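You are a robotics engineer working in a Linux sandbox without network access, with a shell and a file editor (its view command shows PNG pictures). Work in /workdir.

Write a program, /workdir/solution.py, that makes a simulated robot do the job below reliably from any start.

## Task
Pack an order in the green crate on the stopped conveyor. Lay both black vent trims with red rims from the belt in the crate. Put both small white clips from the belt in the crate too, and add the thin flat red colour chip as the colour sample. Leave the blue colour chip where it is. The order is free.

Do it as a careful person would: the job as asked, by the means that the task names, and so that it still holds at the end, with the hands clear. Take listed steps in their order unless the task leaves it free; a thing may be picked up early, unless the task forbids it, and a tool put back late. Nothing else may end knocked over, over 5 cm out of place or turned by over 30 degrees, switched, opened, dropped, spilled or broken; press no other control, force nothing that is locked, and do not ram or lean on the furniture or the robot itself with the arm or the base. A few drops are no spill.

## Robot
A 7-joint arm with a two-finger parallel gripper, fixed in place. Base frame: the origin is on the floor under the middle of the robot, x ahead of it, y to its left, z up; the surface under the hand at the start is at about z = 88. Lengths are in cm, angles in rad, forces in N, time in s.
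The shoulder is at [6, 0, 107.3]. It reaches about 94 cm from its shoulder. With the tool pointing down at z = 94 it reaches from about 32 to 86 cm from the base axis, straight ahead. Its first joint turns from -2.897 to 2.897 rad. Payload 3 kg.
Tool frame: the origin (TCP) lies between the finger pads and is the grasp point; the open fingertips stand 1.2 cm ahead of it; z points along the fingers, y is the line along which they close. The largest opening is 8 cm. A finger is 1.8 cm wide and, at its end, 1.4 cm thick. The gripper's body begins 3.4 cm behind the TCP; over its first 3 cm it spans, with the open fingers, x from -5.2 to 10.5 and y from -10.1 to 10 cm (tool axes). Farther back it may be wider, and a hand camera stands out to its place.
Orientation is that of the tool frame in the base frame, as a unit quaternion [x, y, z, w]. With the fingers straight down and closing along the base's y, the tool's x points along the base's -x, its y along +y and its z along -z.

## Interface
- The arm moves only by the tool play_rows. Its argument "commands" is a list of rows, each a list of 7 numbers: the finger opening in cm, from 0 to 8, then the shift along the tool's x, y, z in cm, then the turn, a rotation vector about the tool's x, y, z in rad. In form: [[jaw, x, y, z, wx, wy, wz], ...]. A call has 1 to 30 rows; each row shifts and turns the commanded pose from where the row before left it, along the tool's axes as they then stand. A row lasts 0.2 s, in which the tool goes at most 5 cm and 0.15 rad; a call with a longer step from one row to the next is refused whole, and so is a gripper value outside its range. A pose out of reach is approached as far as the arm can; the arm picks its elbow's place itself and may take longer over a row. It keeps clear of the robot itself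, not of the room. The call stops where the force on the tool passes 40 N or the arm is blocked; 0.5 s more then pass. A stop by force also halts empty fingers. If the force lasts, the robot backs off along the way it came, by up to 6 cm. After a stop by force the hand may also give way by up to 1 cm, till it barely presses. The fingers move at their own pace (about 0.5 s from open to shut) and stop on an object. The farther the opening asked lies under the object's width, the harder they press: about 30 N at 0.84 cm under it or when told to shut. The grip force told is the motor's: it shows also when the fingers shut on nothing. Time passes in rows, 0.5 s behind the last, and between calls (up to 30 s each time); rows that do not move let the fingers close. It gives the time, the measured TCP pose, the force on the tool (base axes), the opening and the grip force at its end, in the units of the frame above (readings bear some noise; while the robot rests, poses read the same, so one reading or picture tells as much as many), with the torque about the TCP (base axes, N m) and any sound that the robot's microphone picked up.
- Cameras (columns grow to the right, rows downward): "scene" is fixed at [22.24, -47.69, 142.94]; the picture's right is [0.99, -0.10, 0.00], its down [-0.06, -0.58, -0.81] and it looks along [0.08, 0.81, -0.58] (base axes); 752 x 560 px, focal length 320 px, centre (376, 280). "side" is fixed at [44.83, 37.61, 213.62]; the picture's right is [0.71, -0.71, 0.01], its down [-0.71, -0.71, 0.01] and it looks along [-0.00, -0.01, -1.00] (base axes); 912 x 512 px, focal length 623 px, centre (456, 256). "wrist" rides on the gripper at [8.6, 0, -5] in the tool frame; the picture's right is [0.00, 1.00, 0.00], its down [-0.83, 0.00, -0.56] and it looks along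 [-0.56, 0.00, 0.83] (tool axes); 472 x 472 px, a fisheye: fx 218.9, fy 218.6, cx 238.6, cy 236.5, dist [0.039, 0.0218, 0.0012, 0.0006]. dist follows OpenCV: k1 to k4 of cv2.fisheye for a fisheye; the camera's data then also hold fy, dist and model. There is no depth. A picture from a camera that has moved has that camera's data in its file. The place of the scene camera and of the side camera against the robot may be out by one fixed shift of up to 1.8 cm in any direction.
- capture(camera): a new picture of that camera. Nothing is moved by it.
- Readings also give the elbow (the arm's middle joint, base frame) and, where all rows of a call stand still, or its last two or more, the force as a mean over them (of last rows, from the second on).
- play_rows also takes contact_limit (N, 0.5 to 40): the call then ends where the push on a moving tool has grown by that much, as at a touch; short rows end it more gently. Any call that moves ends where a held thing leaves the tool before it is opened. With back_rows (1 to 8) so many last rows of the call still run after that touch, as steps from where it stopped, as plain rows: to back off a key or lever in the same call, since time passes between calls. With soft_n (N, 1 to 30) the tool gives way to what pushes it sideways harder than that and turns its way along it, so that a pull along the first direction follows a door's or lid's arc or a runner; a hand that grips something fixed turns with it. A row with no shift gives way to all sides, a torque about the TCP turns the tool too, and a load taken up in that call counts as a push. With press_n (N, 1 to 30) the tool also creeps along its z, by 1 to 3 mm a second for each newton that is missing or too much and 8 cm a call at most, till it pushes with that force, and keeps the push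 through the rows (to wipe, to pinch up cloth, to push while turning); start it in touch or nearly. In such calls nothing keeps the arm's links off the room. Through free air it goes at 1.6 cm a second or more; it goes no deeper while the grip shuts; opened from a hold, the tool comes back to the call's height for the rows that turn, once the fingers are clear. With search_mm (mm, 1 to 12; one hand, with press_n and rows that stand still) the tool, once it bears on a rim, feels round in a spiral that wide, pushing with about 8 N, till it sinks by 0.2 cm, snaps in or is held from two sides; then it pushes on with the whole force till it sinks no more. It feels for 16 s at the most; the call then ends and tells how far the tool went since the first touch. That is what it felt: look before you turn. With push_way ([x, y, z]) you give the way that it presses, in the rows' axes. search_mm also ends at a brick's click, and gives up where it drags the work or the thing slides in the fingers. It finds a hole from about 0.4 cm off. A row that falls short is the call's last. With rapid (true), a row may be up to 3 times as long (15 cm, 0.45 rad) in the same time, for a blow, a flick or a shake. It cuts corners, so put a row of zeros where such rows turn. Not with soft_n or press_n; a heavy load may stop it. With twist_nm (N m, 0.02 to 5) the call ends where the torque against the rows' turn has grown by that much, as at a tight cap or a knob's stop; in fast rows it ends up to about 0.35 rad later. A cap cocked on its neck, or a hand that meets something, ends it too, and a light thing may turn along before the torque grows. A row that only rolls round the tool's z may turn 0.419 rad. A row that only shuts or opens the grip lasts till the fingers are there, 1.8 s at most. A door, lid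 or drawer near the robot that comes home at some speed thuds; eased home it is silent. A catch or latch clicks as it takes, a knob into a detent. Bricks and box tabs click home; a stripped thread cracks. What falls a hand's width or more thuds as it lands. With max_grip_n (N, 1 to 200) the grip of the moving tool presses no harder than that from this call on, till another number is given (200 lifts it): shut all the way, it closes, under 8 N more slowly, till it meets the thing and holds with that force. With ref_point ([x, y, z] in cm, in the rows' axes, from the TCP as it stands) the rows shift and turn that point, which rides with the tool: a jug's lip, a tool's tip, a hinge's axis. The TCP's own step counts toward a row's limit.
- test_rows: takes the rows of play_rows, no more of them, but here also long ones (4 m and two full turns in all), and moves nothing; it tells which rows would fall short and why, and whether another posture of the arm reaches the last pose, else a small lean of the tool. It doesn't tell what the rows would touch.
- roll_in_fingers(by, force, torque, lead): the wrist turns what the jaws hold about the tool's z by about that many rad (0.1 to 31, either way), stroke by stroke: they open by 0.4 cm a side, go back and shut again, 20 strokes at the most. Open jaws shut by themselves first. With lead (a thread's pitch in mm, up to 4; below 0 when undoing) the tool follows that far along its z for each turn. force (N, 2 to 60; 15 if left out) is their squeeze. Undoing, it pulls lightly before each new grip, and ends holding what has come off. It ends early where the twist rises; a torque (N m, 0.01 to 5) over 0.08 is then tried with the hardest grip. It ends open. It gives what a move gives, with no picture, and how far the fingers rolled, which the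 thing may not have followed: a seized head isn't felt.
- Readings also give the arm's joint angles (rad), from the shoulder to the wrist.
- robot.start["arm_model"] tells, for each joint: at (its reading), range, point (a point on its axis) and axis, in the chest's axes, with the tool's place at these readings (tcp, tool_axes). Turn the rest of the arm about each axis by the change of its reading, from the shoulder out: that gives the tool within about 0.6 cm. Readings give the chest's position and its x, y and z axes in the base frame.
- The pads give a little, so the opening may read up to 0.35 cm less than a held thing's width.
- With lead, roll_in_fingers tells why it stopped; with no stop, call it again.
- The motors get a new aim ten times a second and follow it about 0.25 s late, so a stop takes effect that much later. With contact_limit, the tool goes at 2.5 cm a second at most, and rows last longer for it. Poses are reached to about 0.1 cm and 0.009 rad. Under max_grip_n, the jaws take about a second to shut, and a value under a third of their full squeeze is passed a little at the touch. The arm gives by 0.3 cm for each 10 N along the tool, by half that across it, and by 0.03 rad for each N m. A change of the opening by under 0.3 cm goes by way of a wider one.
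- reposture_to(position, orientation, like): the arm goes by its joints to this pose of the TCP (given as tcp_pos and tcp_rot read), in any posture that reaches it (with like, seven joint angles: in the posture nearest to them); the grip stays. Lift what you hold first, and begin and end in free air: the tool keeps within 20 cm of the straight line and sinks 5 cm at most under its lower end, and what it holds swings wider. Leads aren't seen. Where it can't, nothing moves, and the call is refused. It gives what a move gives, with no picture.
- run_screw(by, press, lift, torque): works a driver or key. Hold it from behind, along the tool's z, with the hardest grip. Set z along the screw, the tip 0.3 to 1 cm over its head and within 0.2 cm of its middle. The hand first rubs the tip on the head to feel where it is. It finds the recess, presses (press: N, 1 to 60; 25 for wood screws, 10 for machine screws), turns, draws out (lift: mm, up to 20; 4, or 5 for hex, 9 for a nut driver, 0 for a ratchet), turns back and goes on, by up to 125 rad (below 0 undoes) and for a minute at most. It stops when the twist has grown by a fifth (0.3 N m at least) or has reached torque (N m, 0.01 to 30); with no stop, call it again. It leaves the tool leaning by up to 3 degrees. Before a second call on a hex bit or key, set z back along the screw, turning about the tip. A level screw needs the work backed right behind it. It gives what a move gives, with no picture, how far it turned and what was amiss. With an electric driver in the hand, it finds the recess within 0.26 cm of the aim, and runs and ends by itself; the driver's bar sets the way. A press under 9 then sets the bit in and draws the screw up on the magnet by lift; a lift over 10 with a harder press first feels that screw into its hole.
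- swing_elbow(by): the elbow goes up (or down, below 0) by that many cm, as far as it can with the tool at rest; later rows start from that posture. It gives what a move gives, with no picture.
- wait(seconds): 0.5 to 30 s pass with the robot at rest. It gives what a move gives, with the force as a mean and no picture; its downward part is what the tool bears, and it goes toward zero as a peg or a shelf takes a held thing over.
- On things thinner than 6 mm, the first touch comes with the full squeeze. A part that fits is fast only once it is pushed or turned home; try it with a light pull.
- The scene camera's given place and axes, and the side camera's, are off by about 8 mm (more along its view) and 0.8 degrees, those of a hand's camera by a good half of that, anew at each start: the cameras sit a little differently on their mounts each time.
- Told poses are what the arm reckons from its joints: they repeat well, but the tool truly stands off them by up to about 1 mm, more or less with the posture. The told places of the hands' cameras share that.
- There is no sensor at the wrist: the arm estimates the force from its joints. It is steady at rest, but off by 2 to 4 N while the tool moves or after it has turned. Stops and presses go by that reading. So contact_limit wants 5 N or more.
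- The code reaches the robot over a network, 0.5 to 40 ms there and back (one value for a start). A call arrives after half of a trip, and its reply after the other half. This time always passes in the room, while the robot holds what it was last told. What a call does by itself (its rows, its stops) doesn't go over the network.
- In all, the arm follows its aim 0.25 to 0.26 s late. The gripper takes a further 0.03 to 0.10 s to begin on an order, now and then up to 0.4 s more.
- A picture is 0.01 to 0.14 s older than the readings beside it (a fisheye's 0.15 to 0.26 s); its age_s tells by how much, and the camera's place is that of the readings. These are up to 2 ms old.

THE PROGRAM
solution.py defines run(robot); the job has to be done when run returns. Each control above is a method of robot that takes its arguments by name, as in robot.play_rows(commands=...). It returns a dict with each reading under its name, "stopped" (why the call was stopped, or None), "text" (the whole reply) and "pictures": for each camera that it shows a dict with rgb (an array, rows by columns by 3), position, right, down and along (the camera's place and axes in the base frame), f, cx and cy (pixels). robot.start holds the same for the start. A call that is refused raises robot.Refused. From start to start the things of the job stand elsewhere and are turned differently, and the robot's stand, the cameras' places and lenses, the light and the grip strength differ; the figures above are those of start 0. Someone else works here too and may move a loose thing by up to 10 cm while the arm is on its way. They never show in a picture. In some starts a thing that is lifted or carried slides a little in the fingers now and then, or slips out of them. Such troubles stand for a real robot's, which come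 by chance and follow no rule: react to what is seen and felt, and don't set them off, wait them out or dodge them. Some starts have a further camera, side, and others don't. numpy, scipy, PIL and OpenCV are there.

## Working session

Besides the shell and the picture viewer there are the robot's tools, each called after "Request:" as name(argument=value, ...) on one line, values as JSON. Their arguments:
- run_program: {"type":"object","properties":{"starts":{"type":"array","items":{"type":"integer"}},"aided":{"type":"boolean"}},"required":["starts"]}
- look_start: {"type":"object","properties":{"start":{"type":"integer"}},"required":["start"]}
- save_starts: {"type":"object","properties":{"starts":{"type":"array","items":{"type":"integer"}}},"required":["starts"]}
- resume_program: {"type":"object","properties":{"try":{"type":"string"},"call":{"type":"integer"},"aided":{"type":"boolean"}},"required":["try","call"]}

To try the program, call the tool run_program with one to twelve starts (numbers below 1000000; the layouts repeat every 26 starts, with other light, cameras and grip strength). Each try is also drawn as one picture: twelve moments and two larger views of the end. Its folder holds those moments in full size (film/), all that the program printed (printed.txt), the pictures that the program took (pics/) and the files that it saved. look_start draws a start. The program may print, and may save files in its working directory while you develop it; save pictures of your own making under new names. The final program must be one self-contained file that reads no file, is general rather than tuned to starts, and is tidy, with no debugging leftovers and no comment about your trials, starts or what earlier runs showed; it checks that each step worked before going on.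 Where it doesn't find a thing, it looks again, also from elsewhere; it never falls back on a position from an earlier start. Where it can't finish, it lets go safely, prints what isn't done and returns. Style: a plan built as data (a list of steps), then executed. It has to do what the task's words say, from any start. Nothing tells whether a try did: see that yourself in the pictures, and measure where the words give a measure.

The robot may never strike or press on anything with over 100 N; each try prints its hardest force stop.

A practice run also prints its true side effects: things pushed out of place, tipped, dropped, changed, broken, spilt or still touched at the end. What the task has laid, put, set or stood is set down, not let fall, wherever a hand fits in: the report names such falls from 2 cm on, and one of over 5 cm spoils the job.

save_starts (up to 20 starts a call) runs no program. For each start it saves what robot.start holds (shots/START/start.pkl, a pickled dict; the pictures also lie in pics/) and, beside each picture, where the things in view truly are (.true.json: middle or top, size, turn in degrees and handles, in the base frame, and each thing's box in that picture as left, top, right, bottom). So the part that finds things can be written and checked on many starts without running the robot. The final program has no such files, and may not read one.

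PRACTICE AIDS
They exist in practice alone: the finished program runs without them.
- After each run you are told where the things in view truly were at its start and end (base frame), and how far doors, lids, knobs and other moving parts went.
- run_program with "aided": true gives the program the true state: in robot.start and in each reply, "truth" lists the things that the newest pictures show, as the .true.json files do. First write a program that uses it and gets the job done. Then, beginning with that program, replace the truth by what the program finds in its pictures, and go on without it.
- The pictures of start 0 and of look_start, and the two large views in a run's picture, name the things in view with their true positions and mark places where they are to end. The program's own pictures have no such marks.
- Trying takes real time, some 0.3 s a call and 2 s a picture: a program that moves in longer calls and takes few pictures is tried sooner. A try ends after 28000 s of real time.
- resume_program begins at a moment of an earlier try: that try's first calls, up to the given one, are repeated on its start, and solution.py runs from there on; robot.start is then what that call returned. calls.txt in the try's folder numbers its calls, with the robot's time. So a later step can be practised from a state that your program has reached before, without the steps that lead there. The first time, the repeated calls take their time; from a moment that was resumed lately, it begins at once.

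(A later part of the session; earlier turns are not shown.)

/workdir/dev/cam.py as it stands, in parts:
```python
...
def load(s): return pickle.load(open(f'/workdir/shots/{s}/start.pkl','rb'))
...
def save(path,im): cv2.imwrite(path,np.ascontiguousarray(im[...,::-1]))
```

Request:
run_program(starts=[52,53,54,55,56,57,58,59,60,61,62,63], aided=true)

```text
start 52: the program ran to its end; ended at 48 s after 45 calls; force stops 0; side effects: none; picture: runs/006_start52/film.png
truly, at the start (base frame, cm): white trim clip middle [18.2, 50.6, 89.1], turned 109.0 degrees; green crate middle [67.0, 22.8, 94.0], turned -41.0 degrees; white trim clip middle [-0.1, 69.2, 89.1], turned -31.0 degrees; red colour chip middle [39.1, 73.9, 88.1], turned -30.0 degrees; red-rimmed vent trim middle [19.3, 79.9, 89.0], turned -25.0 degrees; good crate top [67.0, 22.8, 88.4], turned -41.0 degrees; red-rimmed vent trim middle [45.8, 54.0, 89.0], turned -55.0 degrees
truly, at the end (base frame, cm): white trim clip middle [18.2, 50.6, 89.1], turned 109.0 degrees; green crate middle [67.0, 22.8, 94.0], turned -41.0 degrees; white trim clip middle [-0.1, 69.2, 89.1], turned -31.0 degrees; red colour chip middle [39.1, 73.9, 88.1], turned -30.0 degrees; red-rimmed vent trim middle [19.3, 79.9, 89.0], turned -25.0 degrees; good crate top [67.0, 22.8, 88.4], turned -41.0 degrees; red-rimmed vent trim middle [45.8, 54.0, 89.0], turned -55.0 degrees; conveyor speed dial middle [4.9, 57.0, 75.8], turned to 135.0 degrees (shut 0.0, open 270.0)
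truly, parts that move: conveyor speed dial turns from 0 (shut) to 270 (open) degrees: 135 at the start, 135 to 135 on the way, 135 at the end; conveyor ramp dial turns from 0 (shut) to 270 (open) degrees: 100 at the start, 100 to 100 on the way, 100 at the end

start 53: the program ran to its end; ended at 47 s after 45 calls; force stops 0; side effects: none; picture: runs/006_start53/film.png
truly, at the start (base frame, cm): white trim clip middle [55.3, 28.3, 89.1], turned 5.0 degrees; green crate middle [62.2, -36.3, 94.0], turned -137.0 degrees; white trim clip middle [48.0, 54.6, 89.1], turned -90.0 degrees; red colour chip middle [63.3, 24.8, 88.1], turned 70.0 degrees; red-rimmed vent trim middle [56.6, 40.6, 89.0], turned 83.0 degrees; good crate top [62.2, -36.3, 88.4], turned -137.0 degrees; red-rimmed vent trim middle [59.0, 9.4, 89.0], turned -90.0 degrees
truly, at the end (base frame, cm): white trim clip middle [55.3, 28.3, 89.1], turned 5.0 degrees; green crate middle [62.2, -36.3, 94.0], turned -137.0 degrees; white trim clip middle [48.0, 54.6, 89.1], turned -90.0 degrees; red colour chip middle [63.3, 24.8, 88.1], turned 70.0 degrees; red-rimmed vent trim middle [56.6, 40.6, 89.0], turned 83.0 degrees; good crate top [62.2, -36.3, 88.4], turned -137.0 degrees; red-rimmed vent trim middle [59.0, 9.4, 89.0], turned -90.0 degrees; blue colour chip middle [64.0, 59.6, 88.1], turned -90.0 degrees; conveyor speed dial middle [38.8, 36.9, 75.8], turned to 135.0 degrees (shut 0.0, open 270.0); conveyor ramp dial middle [38.8, 41.1, 75.8], turned to 100.0 degrees (shut 0.0, open 270.0)
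truly, parts that move: conveyor speed dial turns from 0 (shut) to 270 (open) degrees: 135 at the start, 135 to 135 on the way, 135 at the end; conveyor ramp dial turns from 0 (shut) to 270 (open) degrees: 100 at the start, 100 to 100 on the way, 100 at the end

start 54: the program ran to its end; ended at 50 s after 45 calls; force stops 0; side effects: none; picture: runs/006_start54/film.png
truly, at the start (base frame, cm): white trim clip middle [38.7, -7.5, 89.1], turned -114.0 degrees; green crate middle [50.5, -50.3, 94.0], turned 97.0 degrees; white trim clip middle [43.1, 20.0, 89.1], turned -129.0 degrees; red colour chip middle [48.8, 2.0, 88.1], turned 74.0 degrees; red-rimmed vent trim middle [62.3, 19.9, 89.0], turned -79.0 degrees; good crate top [50.5, -50.3, 88.4], turned 97.0 degrees; red-rimmed vent trim middle [57.9, -13.7, 89.0], turned 98.0 degrees
truly, at the end (base frame, cm): white trim clip middle [38.7, -7.5, 89.1], turned -114.0 degrees; green crate middle [50.5, -50.3, 94.0], turned 97.0 degrees; white trim clip middle [43.1, 20.0, 89.1], turned -129.0 degrees; red colour chip middle [48.8, 2.0, 88.1], turned 74.0 degrees; red-rimmed vent trim middle [62.3, 19.9, 89.0], turned -79.0 degrees; good crate top [50.5, -50.3, 88.4], turned 97.0 degrees; red-rimmed vent trim middle [57.9, -13.7, 89.0], turned 98.0 degrees; blue colour chip middle [59.0, 36.0, 88.1], turned -90.0 degrees

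start 55: the program ran to its end; ended at 45 s after 44 calls; force stops 0; side effects: none; picture: runs/006_start55/film.png
truly, at the start (base frame, cm): white trim clip middle [60.2, 25.3, 89.1], turned -148.0 degrees; green crate middle [68.2, -14.3, 94.0], turned 180.0 degrees; white trim clip middle [53.0, 57.6, 89.1], turned -90.0 degrees; red colour chip middle [80.6, 43.8, 88.1], turned -37.0 degrees; red-rimmed vent trim middle [59.4, 42.9, 89.0], turned 104.0 degrees; good crate top [68.2, -14.3, 88.4], turned 180.0 degrees; red-rimmed vent trim middle [64.0, 12.4, 89.0], turned -90.0 degrees
truly, at the end (base frame, cm): white trim clip middle [60.2, 25.3, 89.1], turned -148.0 degrees; green crate middle [68.2, -14.3, 94.0], turned 180.0 degrees; white trim clip middle [53.0, 57.6, 89.1], turned -90.0 degrees; red colour chip middle [80.6, 43.8, 88.1], turned -37.0 degrees; red-rimmed vent trim middle [59.4, 42.9, 89.0], turned 104.0 degrees; good crate top [68.2, -14.3, 88.4], turned 180.0 degrees; red-rimmed vent trim middle [64.0, 12.4, 89.0], turned -90.0 degrees; blue colour chip middle [69.0, 62.6, 88.1], turned -90.0 degrees; conveyor ramp dial middle [43.8, 36.1, 75.8], turned to 100.0 degrees (shut 0.0, open 270.0); conveyor speed dial middle [43.8, 31.9, 75.8], turned to 135.0 degrees (shut 0.0, open 270.0)
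truly, parts that move: conveyor ramp dial turns from 0 (shut) to 270 (open) degrees: 100 at the start, 100 to 100 on the way, 100 at the end; conveyor speed dial turns from 0 (shut) to 270 (open) degrees: 135 at the start, 135 to 135 on the way, 135 at the end

start 56: the program ran to its end; ended at 53 s after 47 calls; force stops 0; side effects: none; picture: runs/006_start56/film.png
truly, at the start (base frame, cm): white trim clip middle [38.2, -37.3, 89.1], turned -133.0 degrees; green crate middle [3.8, -88.8, 94.0], turned 74.0 degrees; white trim clip middle [62.8, -22.9, 89.1], turned 178.0 degrees; red colour chip middle [51.6, -59.7, 88.1], turned -150.0 degrees; red-rimmed vent trim middle [61.5, -43.0, 89.0], turned -48.0 degrees; good crate top [3.8, -88.8, 88.4], turned 74.0 degrees; red-rimmed vent trim middle [32.4, -64.5, 89.0], turned -120.0 degrees
truly, at the end (base frame, cm): white trim clip middle [38.2, -37.3, 89.1], turned -133.0 degrees; green crate middle [3.8, -88.8, 94.0], turned 74.0 degrees; white trim clip middle [62.8, -22.9, 89.1], turned 178.0 degrees; red colour chip middle [51.6, -59.7, 88.1], turned -150.0 degrees; red-rimmed vent trim middle [61.5, -43.0, 89.0], turned -48.0 degrees; good crate top [3.8, -88.8, 88.4], turned 74.0 degrees; red-rimmed vent trim middle [32.4, -64.5, 89.0], turned -120.0 degrees; blue colour chip middle [71.4, -26.2, 88.1], turned -135.0 degrees

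start 57: the program ran to its end; ended at 44 s after 44 calls; force stops 0; side effects: none; picture: runs/006_start57/film.png
truly, at the start (base frame, cm): white trim clip middle [49.8, 34.0, 89.1], turned 92.0 degrees; green crate middle [52.2, -17.5, 94.0], turned -85.0 degrees; white trim clip middle [43.0, 63.2, 89.1], turned -90.0 degrees; red colour chip middle [42.9, 33.4, 88.1], turned 91.0 degrees; red-rimmed vent trim middle [55.8, 48.8, 89.0], turned -93.0 degrees; good crate top [52.2, -17.5, 88.4], turned -85.0 degrees; red-rimmed vent trim middle [46.4, 18.5, 89.0], turned 94.0 degrees
truly, at the end (base frame, cm): white trim clip middle [49.8, 34.0, 89.1], turned 92.0 degrees; green crate middle [52.2, -17.5, 94.0], turned -85.0 degrees; white trim clip middle [43.0, 63.2, 89.1], turned -90.0 degrees; red colour chip middle [42.9, 33.4, 88.1], turned 91.0 degrees; red-rimmed vent trim middle [55.8, 48.8, 89.0], turned -93.0 degrees; good crate top [52.2, -17.5, 88.4], turned -85.0 degrees; red-rimmed vent trim middle [46.4, 18.5, 89.0], turned 94.0 degrees; conveyor speed dial middle [33.8, 31.9, 75.8], turned to 135.0 degrees (shut 0.0, open 270.0); conveyor ramp dial middle [33.8, 36.1, 75.8], turned to 100.0 degrees (shut 0.0, open 270.0); conveyor power switch middle [34.0, 49.7, 75.2], turned to -12.0 degrees (shut -12.0, open 12.0); blue colour chip middle [59.0, 68.2, 88.1], turned -90.0 degrees
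truly, parts that move: conveyor speed dial turns from 0 (shut) to 270 (open) degrees: 135 at the start, 135 to 135 on the way, 135 at the end; conveyor ramp dial turns from 0 (shut) to 270 (open) degrees: 100 at the start, 100 to 100 on the way, 100 at the end; conveyor power switch turns from -12 (shut) to 12 (open) degrees: -12 at the start, -12 to -12 on the way, -12 at the end; conveyor direction switch turns from -20 (shut) to 20 (open) degrees: -20 at the start, -20 to -20 on the way, -20 at the end; conveyor run switch turns from -20 (shut) to 20 (open) degrees: 20 at the start, 20 to 20 on the way, 20 at the end

start 58: the program ran to its end; ended at 43 s after 44 calls; force stops 0; side effects: none; picture: runs/006_start58/film.png
truly, at the start (base frame, cm): white trim clip middle [41.2, 2.7, 89.1], turned 78.0 degrees; green crate middle [43.4, -58.2, 94.0], turned -124.0 degrees; white trim clip middle [41.3, 35.1, 89.1], turned 28.0 degrees; red colour chip middle [34.8, 7.1, 88.1], turned 21.0 degrees; red-rimmed vent trim middle [40.8, 22.8, 89.0], turned -93.0 degrees; good crate top [43.4, -58.2, 88.4], turned -124.0 degrees; red-rimmed vent trim middle [34.0, -13.7, 89.0], turned -109.0 degrees
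truly, at the end (base frame, cm): white trim clip middle [41.2, 2.7, 89.1], turned 78.0 degrees; green crate middle [43.4, -58.2, 94.0], turned -124.0 degrees; white trim clip middle [41.3, 35.1, 89.1], turned 28.0 degrees; red colour chip middle [34.8, 7.1, 88.1], turned 21.0 degrees; red-rimmed vent trim middle [40.8, 22.8, 89.0], turned -93.0 degrees; good crate top [43.4, -58.2, 88.4], turned -124.0 degrees; red-rimmed vent trim middle [34.0, -13.7, 89.0], turned -109.0 degrees; blue colour chip middle [44.0, 42.2, 88.1], turned -90.0 degrees

start 59: the program ran to its end; ended at 49 s after 46 calls; force stops 0; side effects: none; picture: runs/006_start59/film.png
truly, at the start (base frame, cm): white trim clip middle [31.0, 41.0, 89.1], turned 138.0 degrees; green crate middle [77.5, 7.2, 94.0], turned 69.0 degrees; white trim clip middle [24.7, 73.7, 89.1], turned -30.0 degrees; red colour chip middle [38.3, 48.6, 88.1], turned 129.0 degrees; red-rimmed vent trim middle [27.8, 58.3, 89.0], turned -48.0 degrees; good crate top [77.5, 7.2, 88.4], turned 69.0 degrees; red-rimmed vent trim middle [48.2, 35.2, 89.0], turned -45.0 degrees
truly, at the end (base frame, cm): white trim clip middle [31.0, 41.0, 89.1], turned 138.0 degrees; green crate middle [77.5, 7.2, 94.0], turned 69.0 degrees; white trim clip middle [24.7, 73.7, 89.1], turned -30.0 degrees; red colour chip middle [38.3, 48.6, 88.1], turned 129.0 degrees; red-rimmed vent trim middle [27.8, 58.3, 89.0], turned -48.0 degrees; good crate top [77.5, 7.2, 88.4], turned 69.0 degrees; red-rimmed vent trim middle [48.2, 35.2, 89.0], turned -45.0 degrees; blue colour chip middle [16.3, 74.2, 88.1], turned -45.0 degrees

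start 60: the program ran to its end; ended at 48 s after 46 calls; force stops 0; side effects: none; picture: runs/006_start60/film.png
truly, at the start (base frame, cm): white trim clip middle [35.2, 36.9, 89.1], turned -55.0 degrees; green crate middle [88.4, 4.4, 94.0], turned 51.0 degrees; white trim clip middle [13.6, 70.4, 89.1], turned -61.0 degrees; red colour chip middle [50.0, 55.0, 88.1], turned -146.0 degrees; red-rimmed vent trim middle [33.1, 60.0, 89.0], turned -48.0 degrees; good crate top [88.4, 4.4, 88.4], turned 51.0 degrees; red-rimmed vent trim middle [59.4, 27.5, 89.0], turned -21.0 degrees
truly, at the end (base frame, cm): white trim clip middle [35.2, 36.9, 89.1], turned -55.0 degrees; green crate middle [88.4, 4.4, 94.0], turned 51.0 degrees; white trim clip middle [13.6, 70.4, 89.1], turned -61.0 degrees; red colour chip middle [50.0, 55.0, 88.1], turned -146.0 degrees; red-rimmed vent trim middle [33.1, 60.0, 89.0], turned -48.0 degrees; good crate top [88.4, 4.4, 88.4], turned 51.0 degrees; red-rimmed vent trim middle [59.4, 27.5, 89.0], turned -21.0 degrees; blue colour chip middle [21.6, 76.0, 88.1], turned -45.0 degrees

start 61: the program ran to its end; ended at 48 s after 45 calls; force stops 0; side effects: none; picture: runs/006_start61/film.png
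truly, at the start (base frame, cm): white trim clip middle [31.9, 40.0, 89.1], turned 161.0 degrees; green crate middle [77.1, 1.8, 94.0], turned 87.0 degrees; white trim clip middle [7.2, 62.9, 89.1], turned 103.0 degrees; red colour chip middle [44.8, 54.5, 88.1], turned -132.0 degrees; red-rimmed vent trim middle [22.5, 53.1, 89.0], turned 137.0 degrees; good crate top [77.1, 1.8, 88.4], turned 87.0 degrees; red-rimmed vent trim middle [49.5, 34.3, 89.0], turned 133.0 degrees
truly, at the end (base frame, cm): white trim clip middle [31.9, 40.0, 89.1], turned 161.0 degrees; green crate middle [77.1, 1.8, 94.0], turned 87.0 degrees; white trim clip middle [7.2, 62.9, 89.1], turned 103.0 degrees; red colour chip middle [44.8, 54.5, 88.1], turned -132.0 degrees; red-rimmed vent trim middle [22.5, 53.1, 89.0], turned 137.0 degrees; good crate top [77.1, 1.8, 88.4], turned 87.0 degrees; red-rimmed vent trim middle [49.5, 34.3, 89.0], turned 133.0 degrees; blue colour chip middle [13.6, 69.9, 88.1], turned -45.0 degrees

start 62: the program ran to its end; ended at 48 s after 44 calls; force stops 0; side effects: none; picture: runs/006_start62/film.png
truly, at the start (base frame, cm): white trim clip middle [33.9, 20.0, 89.1], turned 92.0 degrees; green crate middle [77.5, 2.3, 94.0], turned 127.0 degrees; white trim clip middle [21.1, 35.6, 89.1], turned -3.0 degrees; red colour chip middle [55.2, 46.1, 88.1], turned -133.0 degrees; red-rimmed vent trim middle [34.0, 57.2, 89.0], turned 122.0 degrees; good crate top [77.5, 2.3, 88.4], turned 127.0 degrees; red-rimmed vent trim middle [42.6, 34.2, 89.0], turned 136.0 degrees
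truly, at the end (base frame, cm): white trim clip middle [33.9, 20.0, 89.1], turned 92.0 degrees; green crate middle [77.5, 2.3, 94.0], turned 127.0 degrees; white trim clip middle [21.1, 35.6, 89.1], turned -3.0 degrees; red colour chip middle [55.2, 46.1, 88.1], turned -133.0 degrees; red-rimmed vent trim middle [34.0, 57.2, 89.0], turned 122.0 degrees; good crate top [77.5, 2.3, 88.4], turned 127.0 degrees; red-rimmed vent trim middle [42.6, 34.2, 89.0], turned 136.0 degrees

start 63: the program ran to its end; ended at 50 s after 47 calls; force stops 0; side effects: none; picture: runs/006_start63/film.png
truly, at the start (base frame, cm): white trim clip middle [28.1, 50.9, 89.1], turned -13.0 degrees; green crate middle [71.4, 23.4, 94.0], turned -123.0 degrees; white trim clip middle [5.4, 67.5, 89.1], turned -59.0 degrees; red colour chip middle [34.8, 57.4, 88.1], turned 114.0 degrees; red-rimmed vent trim middle [28.1, 77.8, 89.0], turned 127.0 degrees; good crate top [71.4, 23.4, 88.4], turned -123.0 degrees; red-rimmed vent trim middle [53.9, 49.8, 89.0], turned 143.0 degrees
truly, at the end (base frame, cm): white trim clip middle [28.1, 50.9, 89.1], turned -13.0 degrees; green crate middle [71.4, 23.4, 94.0], turned -123.0 degrees; white trim clip middle [5.4, 67.5, 89.1], turned -59.0 degrees; red colour chip middle [34.8, 57.4, 88.1], turned 114.0 degrees; red-rimmed vent trim middle [28.1, 77.8, 89.0], turned 127.0 degrees; good crate top [71.4, 23.4, 88.4], turned -123.0 degrees; red-rimmed vent trim middle [53.9, 49.8, 89.0], turned 143.0 degrees; blue colour chip middle [10.6, 81.3, 88.1], turned -45.0 degrees; conveyor speed dial middle [8.4, 53.5, 75.8], turned to 135.0 degrees (shut 0.0, open 270.0); conveyor ramp dial middle [5.4, 56.5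, 75.8], turned to 100.0 degrees (shut 0.0, open 270.0)
truly, parts that move: conveyor speed dial turns from 0 (shut) to 270 (open) degrees: 135 at the start, 135 to 135 on the way, 135 at the end; conveyor ramp dial turns from 0 (shut) to 270 (open) degrees: 100 at the start, 100 to 100 on the way, 100 at the end
```

Request:
run_program(starts=[64,65,66,67,69,70,71,72,74,75], aided=true)

```text
start 64: the program ran to its end; ended at 44 s after 44 calls; force stops 0; side effects: none; picture: runs/007_start64/film.png
truly, at the start (base frame, cm): white trim clip middle [34.2, 49.0, 89.1], turned 144.0 degrees; green crate middle [76.6, 6.7, 94.0], turned 131.0 degrees; white trim clip middle [-0.2, 75.6, 89.1], turned -72.0 degrees; red colour chip middle [41.5, 61.2, 88.1], turned 91.0 degrees; red-rimmed vent trim middle [21.6, 64.4, 89.0], turned -48.0 degrees; good crate top [76.6, 6.7, 88.4], turned 131.0 degrees; red-rimmed vent trim middle [42.1, 41.4, 89.0], turned -45.0 degrees
truly, at the end (base frame, cm): white trim clip middle [34.2, 49.0, 89.1], turned 144.0 degrees; green crate middle [76.6, 6.7, 94.0], turned 131.0 degrees; white trim clip middle [-0.2, 75.6, 89.1], turned -72.0 degrees; red colour chip middle [41.5, 61.2, 88.1], turned 91.0 degrees; red-rimmed vent trim middle [21.6, 64.4, 89.0], turned -48.0 degrees; good crate top [76.6, 6.7, 88.4], turned 131.0 degrees; red-rimmed vent trim middle [42.1, 41.4, 89.0], turned -45.0 degrees; blue colour chip middle [10.1, 80.4, 88.1], turned -45.0 degrees

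start 65: the program ran to its end; ended at 45 s after 44 calls; force stops 0; side effects: none; picture: runs/007_start65/film.png
truly, at the start (base frame, cm): white trim clip middle [37.2, 34.1, 89.1], turned 120.0 degrees; green crate middle [68.6, 18.5, 94.0], turned -19.0 degrees; white trim clip middle [17.3, 55.7, 89.1], turned 84.0 degrees; red colour chip middle [35.0, 57.6, 88.1], turned 25.0 degrees; red-rimmed vent trim middle [25.1, 71.1, 89.0], turned 138.0 degrees; good crate top [68.6, 18.5, 88.4], turned -19.0 degrees; red-rimmed vent trim middle [47.2, 47.0, 89.0], turned -45.0 degrees
truly, at the end (base frame, cm): white trim clip middle [37.2, 34.1, 89.1], turned 120.0 degrees; green crate middle [68.6, 18.5, 94.0], turned -19.0 degrees; white trim clip middle [17.3, 55.7, 89.1], turned 84.0 degrees; red colour chip middle [35.0, 57.6, 88.1], turned 25.0 degrees; red-rimmed vent trim middle [25.1, 71.1, 89.0], turned 138.0 degrees; good crate top [68.6, 18.5, 88.4], turned -19.0 degrees; red-rimmed vent trim middle [47.2, 47.0, 89.0], turned -45.0 degrees; blue colour chip middle [15.3, 86.0, 88.1], turned -45.0 degrees

start 66: the program ran to its end; ended at 55 s after 47 calls; force stops 0; side effects: none; picture: runs/007_start66/film.png
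truly, at the start (base frame, cm): white trim clip middle [23.1, 38.8, 89.1], turned 139.0 degrees; green crate middle [72.0, 14.1, 94.0], turned -97.0 degrees; white trim clip middle [12.8, 68.7, 89.1], turned -140.0 degrees; red colour chip middle [36.4, 50.3, 88.1], turned 141.0 degrees; red-rimmed vent trim middle [24.1, 62.0, 89.0], turned -48.0 degrees; good crate top [72.0, 14.1, 88.4], turned -97.0 degrees; red-rimmed vent trim middle [50.9, 44.6, 89.0], turned 128.0 degrees
truly, at the end (base frame, cm): white trim clip middle [23.1, 38.8, 89.1], turned 139.0 degrees; green crate middle [72.0, 14.1, 94.0], turned -97.0 degrees; white trim clip middle [12.8, 68.7, 89.1], turned -140.0 degrees; red colour chip middle [36.4, 50.3, 88.1], turned 141.0 degrees; red-rimmed vent trim middle [24.1, 62.0, 89.0], turned -48.0 degrees; good crate top [72.0, 14.1, 88.4], turned -97.0 degrees; red-rimmed vent trim middle [50.9, 44.6, 89.0], turned 128.0 degrees; blue colour chip middle [12.6, 77.9, 88.1], turned -45.0 degrees

start 67: the program ran to its end; ended at 50 s after 46 calls; force stops 0; side effects: none; picture: runs/007_start67/film.png
truly, at the start (base frame, cm): white trim clip middle [48.9, -29.6, 89.1], turned 109.0 degrees; green crate middle [9.3, -82.5, 94.0], turned -117.0 degrees; white trim clip middle [48.8, -15.3, 89.1], turned 103.0 degrees; red colour chip middle [55.4, -33.0, 88.1], turned 97.0 degrees; red-rimmed vent trim middle [69.1, -20.0, 89.0], turned -133.0 degrees; good crate top [9.3, -82.5, 88.4], turned -117.0 degrees; red-rimmed vent trim middle [36.9, -52.6, 89.0], turned 64.0 degrees
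truly, at the end (base frame, cm): white trim clip middle [48.9, -29.6, 89.1], turned 109.0 degrees; green crate middle [9.3, -82.5, 94.0], turned -117.0 degrees; white trim clip middle [48.8, -15.3, 89.1], turned 103.0 degrees; red colour chip middle [55.4, -33.0, 88.1], turned 97.0 degrees; red-rimmed vent trim middle [69.1, -20.0, 89.0], turned -133.0 degrees; good crate top [9.3, -82.5, 88.4], turned -117.0 degrees; red-rimmed vent trim middle [36.9, -52.6, 89.0], turned 64.0 degrees; blue colour chip middle [81.5, -9.1, 88.1], turned -135.0 degrees

start 69: the program ran to its end; ended at 53 s after 47 calls; force stops 0; side effects: none; picture: runs/007_start69/film.png
truly, at the start (base frame, cm): white trim clip middle [58.5, 6.7, 89.1], turned -131.0 degrees; green crate middle [64.1, -49.7, 94.0], turned -101.0 degrees; white trim clip middle [67.1, 50.6, 89.1], turned -124.0 degrees; red colour chip middle [70.8, 11.1, 88.1], turned 2.0 degrees; red-rimmed vent trim middle [60.9, 25.6, 89.0], turned -93.0 degrees; good crate top [64.1, -49.7, 88.4], turned -101.0 degrees; red-rimmed vent trim middle [59.5, -10.9, 89.0], turned -117.0 degrees
truly, at the end (base frame, cm): white trim clip middle [58.5, 6.7, 89.1], turned -131.0 degrees; green crate middle [64.1, -49.7, 94.0], turned -101.0 degrees; white trim clip middle [67.1, 50.6, 89.1], turned -124.0 degrees; red colour chip middle [70.8, 11.1, 88.1], turned 2.0 degrees; red-rimmed vent trim middle [60.9, 25.6, 89.0], turned -93.0 degrees; good crate top [64.1, -49.7, 88.4], turned -101.0 degrees; red-rimmed vent trim middle [59.5, -10.9, 89.0], turned -117.0 degrees; blue colour chip middle [64.0, 45.0, 88.1], turned -90.0 degrees

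start 70: the program ran to its end; ended at 51 s after 45 calls; force stops 0; side effects: none; picture: runs/007_start70/film.png
truly, at the start (base frame, cm): white trim clip middle [18.7, 39.2, 89.1], turned -46.0 degrees; green crate middle [72.8, 2.8, 94.0], turned -16.0 degrees; white trim clip middle [9.5, 48.2, 89.1], turned -108.0 degrees; red colour chip middle [23.5, 47.2, 88.1], turned 80.0 degrees; red-rimmed vent trim middle [25.4, 67.0, 89.0], turned -135.0 degrees; good crate top [72.8, 2.8, 88.4], turned -16.0 degrees; red-rimmed vent trim middle [41.3, 33.7, 89.0], turned -48.0 degrees
truly, at the end (base frame, cm): white trim clip middle [18.7, 39.2, 89.1], turned -46.0 degrees; green crate middle [72.8, 2.8, 94.0], turned -16.0 degrees; white trim clip middle [9.5, 48.2, 89.1], turned -108.0 degrees; red colour chip middle [23.5, 47.2, 88.1], turned 80.0 degrees; red-rimmed vent trim middle [25.4, 67.0, 89.0], turned -135.0 degrees; good crate top [72.8, 2.8, 88.4], turned -16.0 degrees; red-rimmed vent trim middle [41.3, 33.7, 89.0], turned -48.0 degrees; blue colour chip middle [9.5, 73.9, 88.1], turned -45.0 degrees
truly, parts that move: conveyor speed dial turns from 0 (shut) to 270 (open) degrees: 135 at the start, 135 to 135 on the way, 135 at the end; conveyor ramp dial turns from 0 (shut) to 270 (open) degrees: 100 at the start, 100 to 100 on the way, 100 at the end

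start 71: the program ran to its end; ended at 46 s after 44 calls; force stops 0; side effects: none; picture: runs/007_start71/film.png
truly, at the start (base frame, cm): white trim clip middle [33.8, 33.2, 89.1], turned 89.0 degrees; green crate middle [74.7, 1.8, 94.0], turned -3.0 degrees; white trim clip middle [6.6, 50.8, 89.1], turned -137.0 degrees; red colour chip middle [38.1, 38.8, 88.1], turned 154.0 degrees; red-rimmed vent trim middle [29.5, 56.4, 89.0], turned -18.0 degrees; good crate top [74.7, 1.8, 88.4], turned -3.0 degrees; red-rimmed vent trim middle [48.0, 28.4, 89.0], turned -45.0 degrees
truly, at the end (base frame, cm): white trim clip middle [33.8, 33.2, 89.1], turned 89.0 degrees; green crate middle [74.7, 1.8, 94.0], turned -3.0 degrees; white trim clip middle [6.6, 50.8, 89.1], turned -137.0 degrees; red colour chip middle [38.1, 38.8, 88.1], turned 154.0 degrees; red-rimmed vent trim middle [29.5, 56.4, 89.0], turned -18.0 degrees; good crate top [74.7, 1.8, 88.4], turned -3.0 degrees; red-rimmed vent trim middle [48.0, 28.4, 89.0], turned -45.0 degrees; blue colour chip middle [16.1, 67.4, 88.1], turned -45.0 degrees

start 72: the program ran to its end; ended at 48 s after 46 calls; force stops 0; side effects: none; picture: runs/007_start72/film.png
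truly, at the start (base frame, cm): white trim clip middle [56.4, -0.4, 89.1], turned 153.0 degrees; green crate middle [53.5, -57.6, 94.0], turned -93.0 degrees; white trim clip middle [50.0, 34.6, 89.1], turned -89.0 degrees; red colour chip middle [64.1, 1.9, 88.1], turned 92.0 degrees; red-rimmed vent trim middle [59.4, 22.8, 89.0], turned -91.0 degrees; red-rimmed vent trim middle [49.1, -14.9, 89.0], turned -94.0 degrees
truly, at the end (base frame, cm): white trim clip middle [56.4, -0.4, 89.1], turned 153.0 degrees; green crate middle [53.5, -57.6, 94.0], turned -93.0 degrees; white trim clip middle [50.0, 34.6, 89.1], turned -89.0 degrees; red colour chip middle [64.1, 1.9, 88.1], turned 92.0 degrees; red-rimmed vent trim middle [59.4, 22.8, 89.0], turned -91.0 degrees; red-rimmed vent trim middle [49.1, -14.9, 89.0], turned -94.0 degrees; blue colour chip middle [59.0, 37.0, 88.1], turned -90.0 degrees

start 74: the program ran to its end; ended at 47 s after 45 calls; force stops 0; side effects: none; picture: runs/007_start74/film.png
truly, at the start (base frame, cm): white trim clip middle [29.8, 41.9, 89.1], turned -105.0 degrees; green crate middle [81.5, 6.7, 94.0], turned 156.0 degrees; white trim clip middle [9.4, 71.9, 89.1], turned -177.0 degrees; red colour chip middle [38.0, 53.0, 88.1], turned -40.0 degrees; red-rimmed vent trim middle [27.6, 66.1, 89.0], turned 124.0 degrees; good crate top [81.5, 6.7, 88.4], turned 156.0 degrees; red-rimmed vent trim middle [46.5, 38.4, 89.0], turned 151.0 degrees
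truly, at the end (base frame, cm): white trim clip middle [29.8, 41.9, 89.1], turned -105.0 degrees; green crate middle [81.5, 6.7, 94.0], turned 156.0 degrees; white trim clip middle [9.4, 71.9, 89.1], turned -177.0 degrees; red colour chip middle [38.0, 53.0, 88.1], turned -40.0 degrees; red-rimmed vent trim middle [27.6, 66.1, 89.0], turned 124.0 degrees; good crate top [81.5, 6.7, 88.4], turned 156.0 degrees; red-rimmed vent trim middle [46.5, 38.4, 89.0], turned 151.0 degrees; blue colour chip middle [18.0, 79.5, 88.1], turned -45.0 degrees
truly, parts that move: conveyor speed dial turns from 0 (shut) to 270 (open) degrees: 135 at the start, 135 to 135 on the way, 135 at the end

start 75: the program ran to its end; ended at 48 s after 46 calls; force stops 0; side effects: none; picture: runs/007_start75/film.png
truly, at the start (base frame, cm): white trim clip middle [35.1, 52.5, 89.1], turned 72.0 degrees; green crate middle [71.0, 7.9, 94.0], turned 137.0 degrees; white trim clip middle [23.6, 49.5, 89.1], turned 120.0 degrees; red colour chip middle [42.6, 64.0, 88.1], turned -17.0 degrees; red-rimmed vent trim middle [12.4, 60.8, 89.0], turned -47.0 degrees; good crate top [71.0, 7.9, 88.4], turned 137.0 degrees; red-rimmed vent trim middle [47.6, 39.4, 89.0], turned 178.0 degrees
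truly, at the end (base frame, cm): white trim clip middle [35.1, 52.5, 89.1], turned 72.0 degrees; green crate middle [71.0, 7.9, 94.0], turned 137.0 degrees; white trim clip middle [23.6, 49.5, 89.1], turned 120.0 degrees; red colour chip middle [42.6, 64.0, 88.1], turned -17.0 degrees; red-rimmed vent trim middle [12.4, 60.8, 89.0], turned -47.0 degrees; good crate top [71.0, 7.9, 88.4], turned 137.0 degrees; red-rimmed vent trim middle [47.6, 39.4, 89.0], turned 178.0 degrees; blue colour chip middle [18.4, 82.0, 88.1], turned -45.0 degrees
```

```bash
cd /workdir/dev; cat >> cam.py <<'E'
import glob
def survey(s):
    f=glob.glob(f'/workdir/runs/00[67]_start{s}/data.pkl')[0]; return pickle.load(open(f,'rb'))
SURV=[52,53,54,55,56,57,58,59,60,61,62,63,64,65,66,67,69,70,71,72,74,75]
def alltruth(D):
    T={}
    for d in D:
        for t in d['truth']:
            if 'centre' in t and 'conveyor' not in t['name']: T[(t['name'],tuple(np.round(np.array(t['centre'])/5)))]=t
    out=[]
    for t in T.values():
        if not any(u['name']==t['name'] and np.linalg.norm(np.subtract(u['centre'],t['centre']))<1 for u in out): out.append(t)
    return out
E
python3 -c "
from cam import *
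rows=[]
for s in (56,60,72):
    D=survey(s); rows.append(np.hstack([cv2.resize(d['pic']['rgb'][:370],None,fx=.8,fy=.8,interpolation=cv2.INTER_AREA) for d in D[:5]]))
rows.append(np.hstack([cv2.resize(d['pic']['rgb'][:370],None,fx=.8,fy=.8,interpolation=cv2.INTER_AREA) for d in D[5:]]))
save('/tmp/a.png',np.vstack(rows))
"
```

```text
(no output)
```

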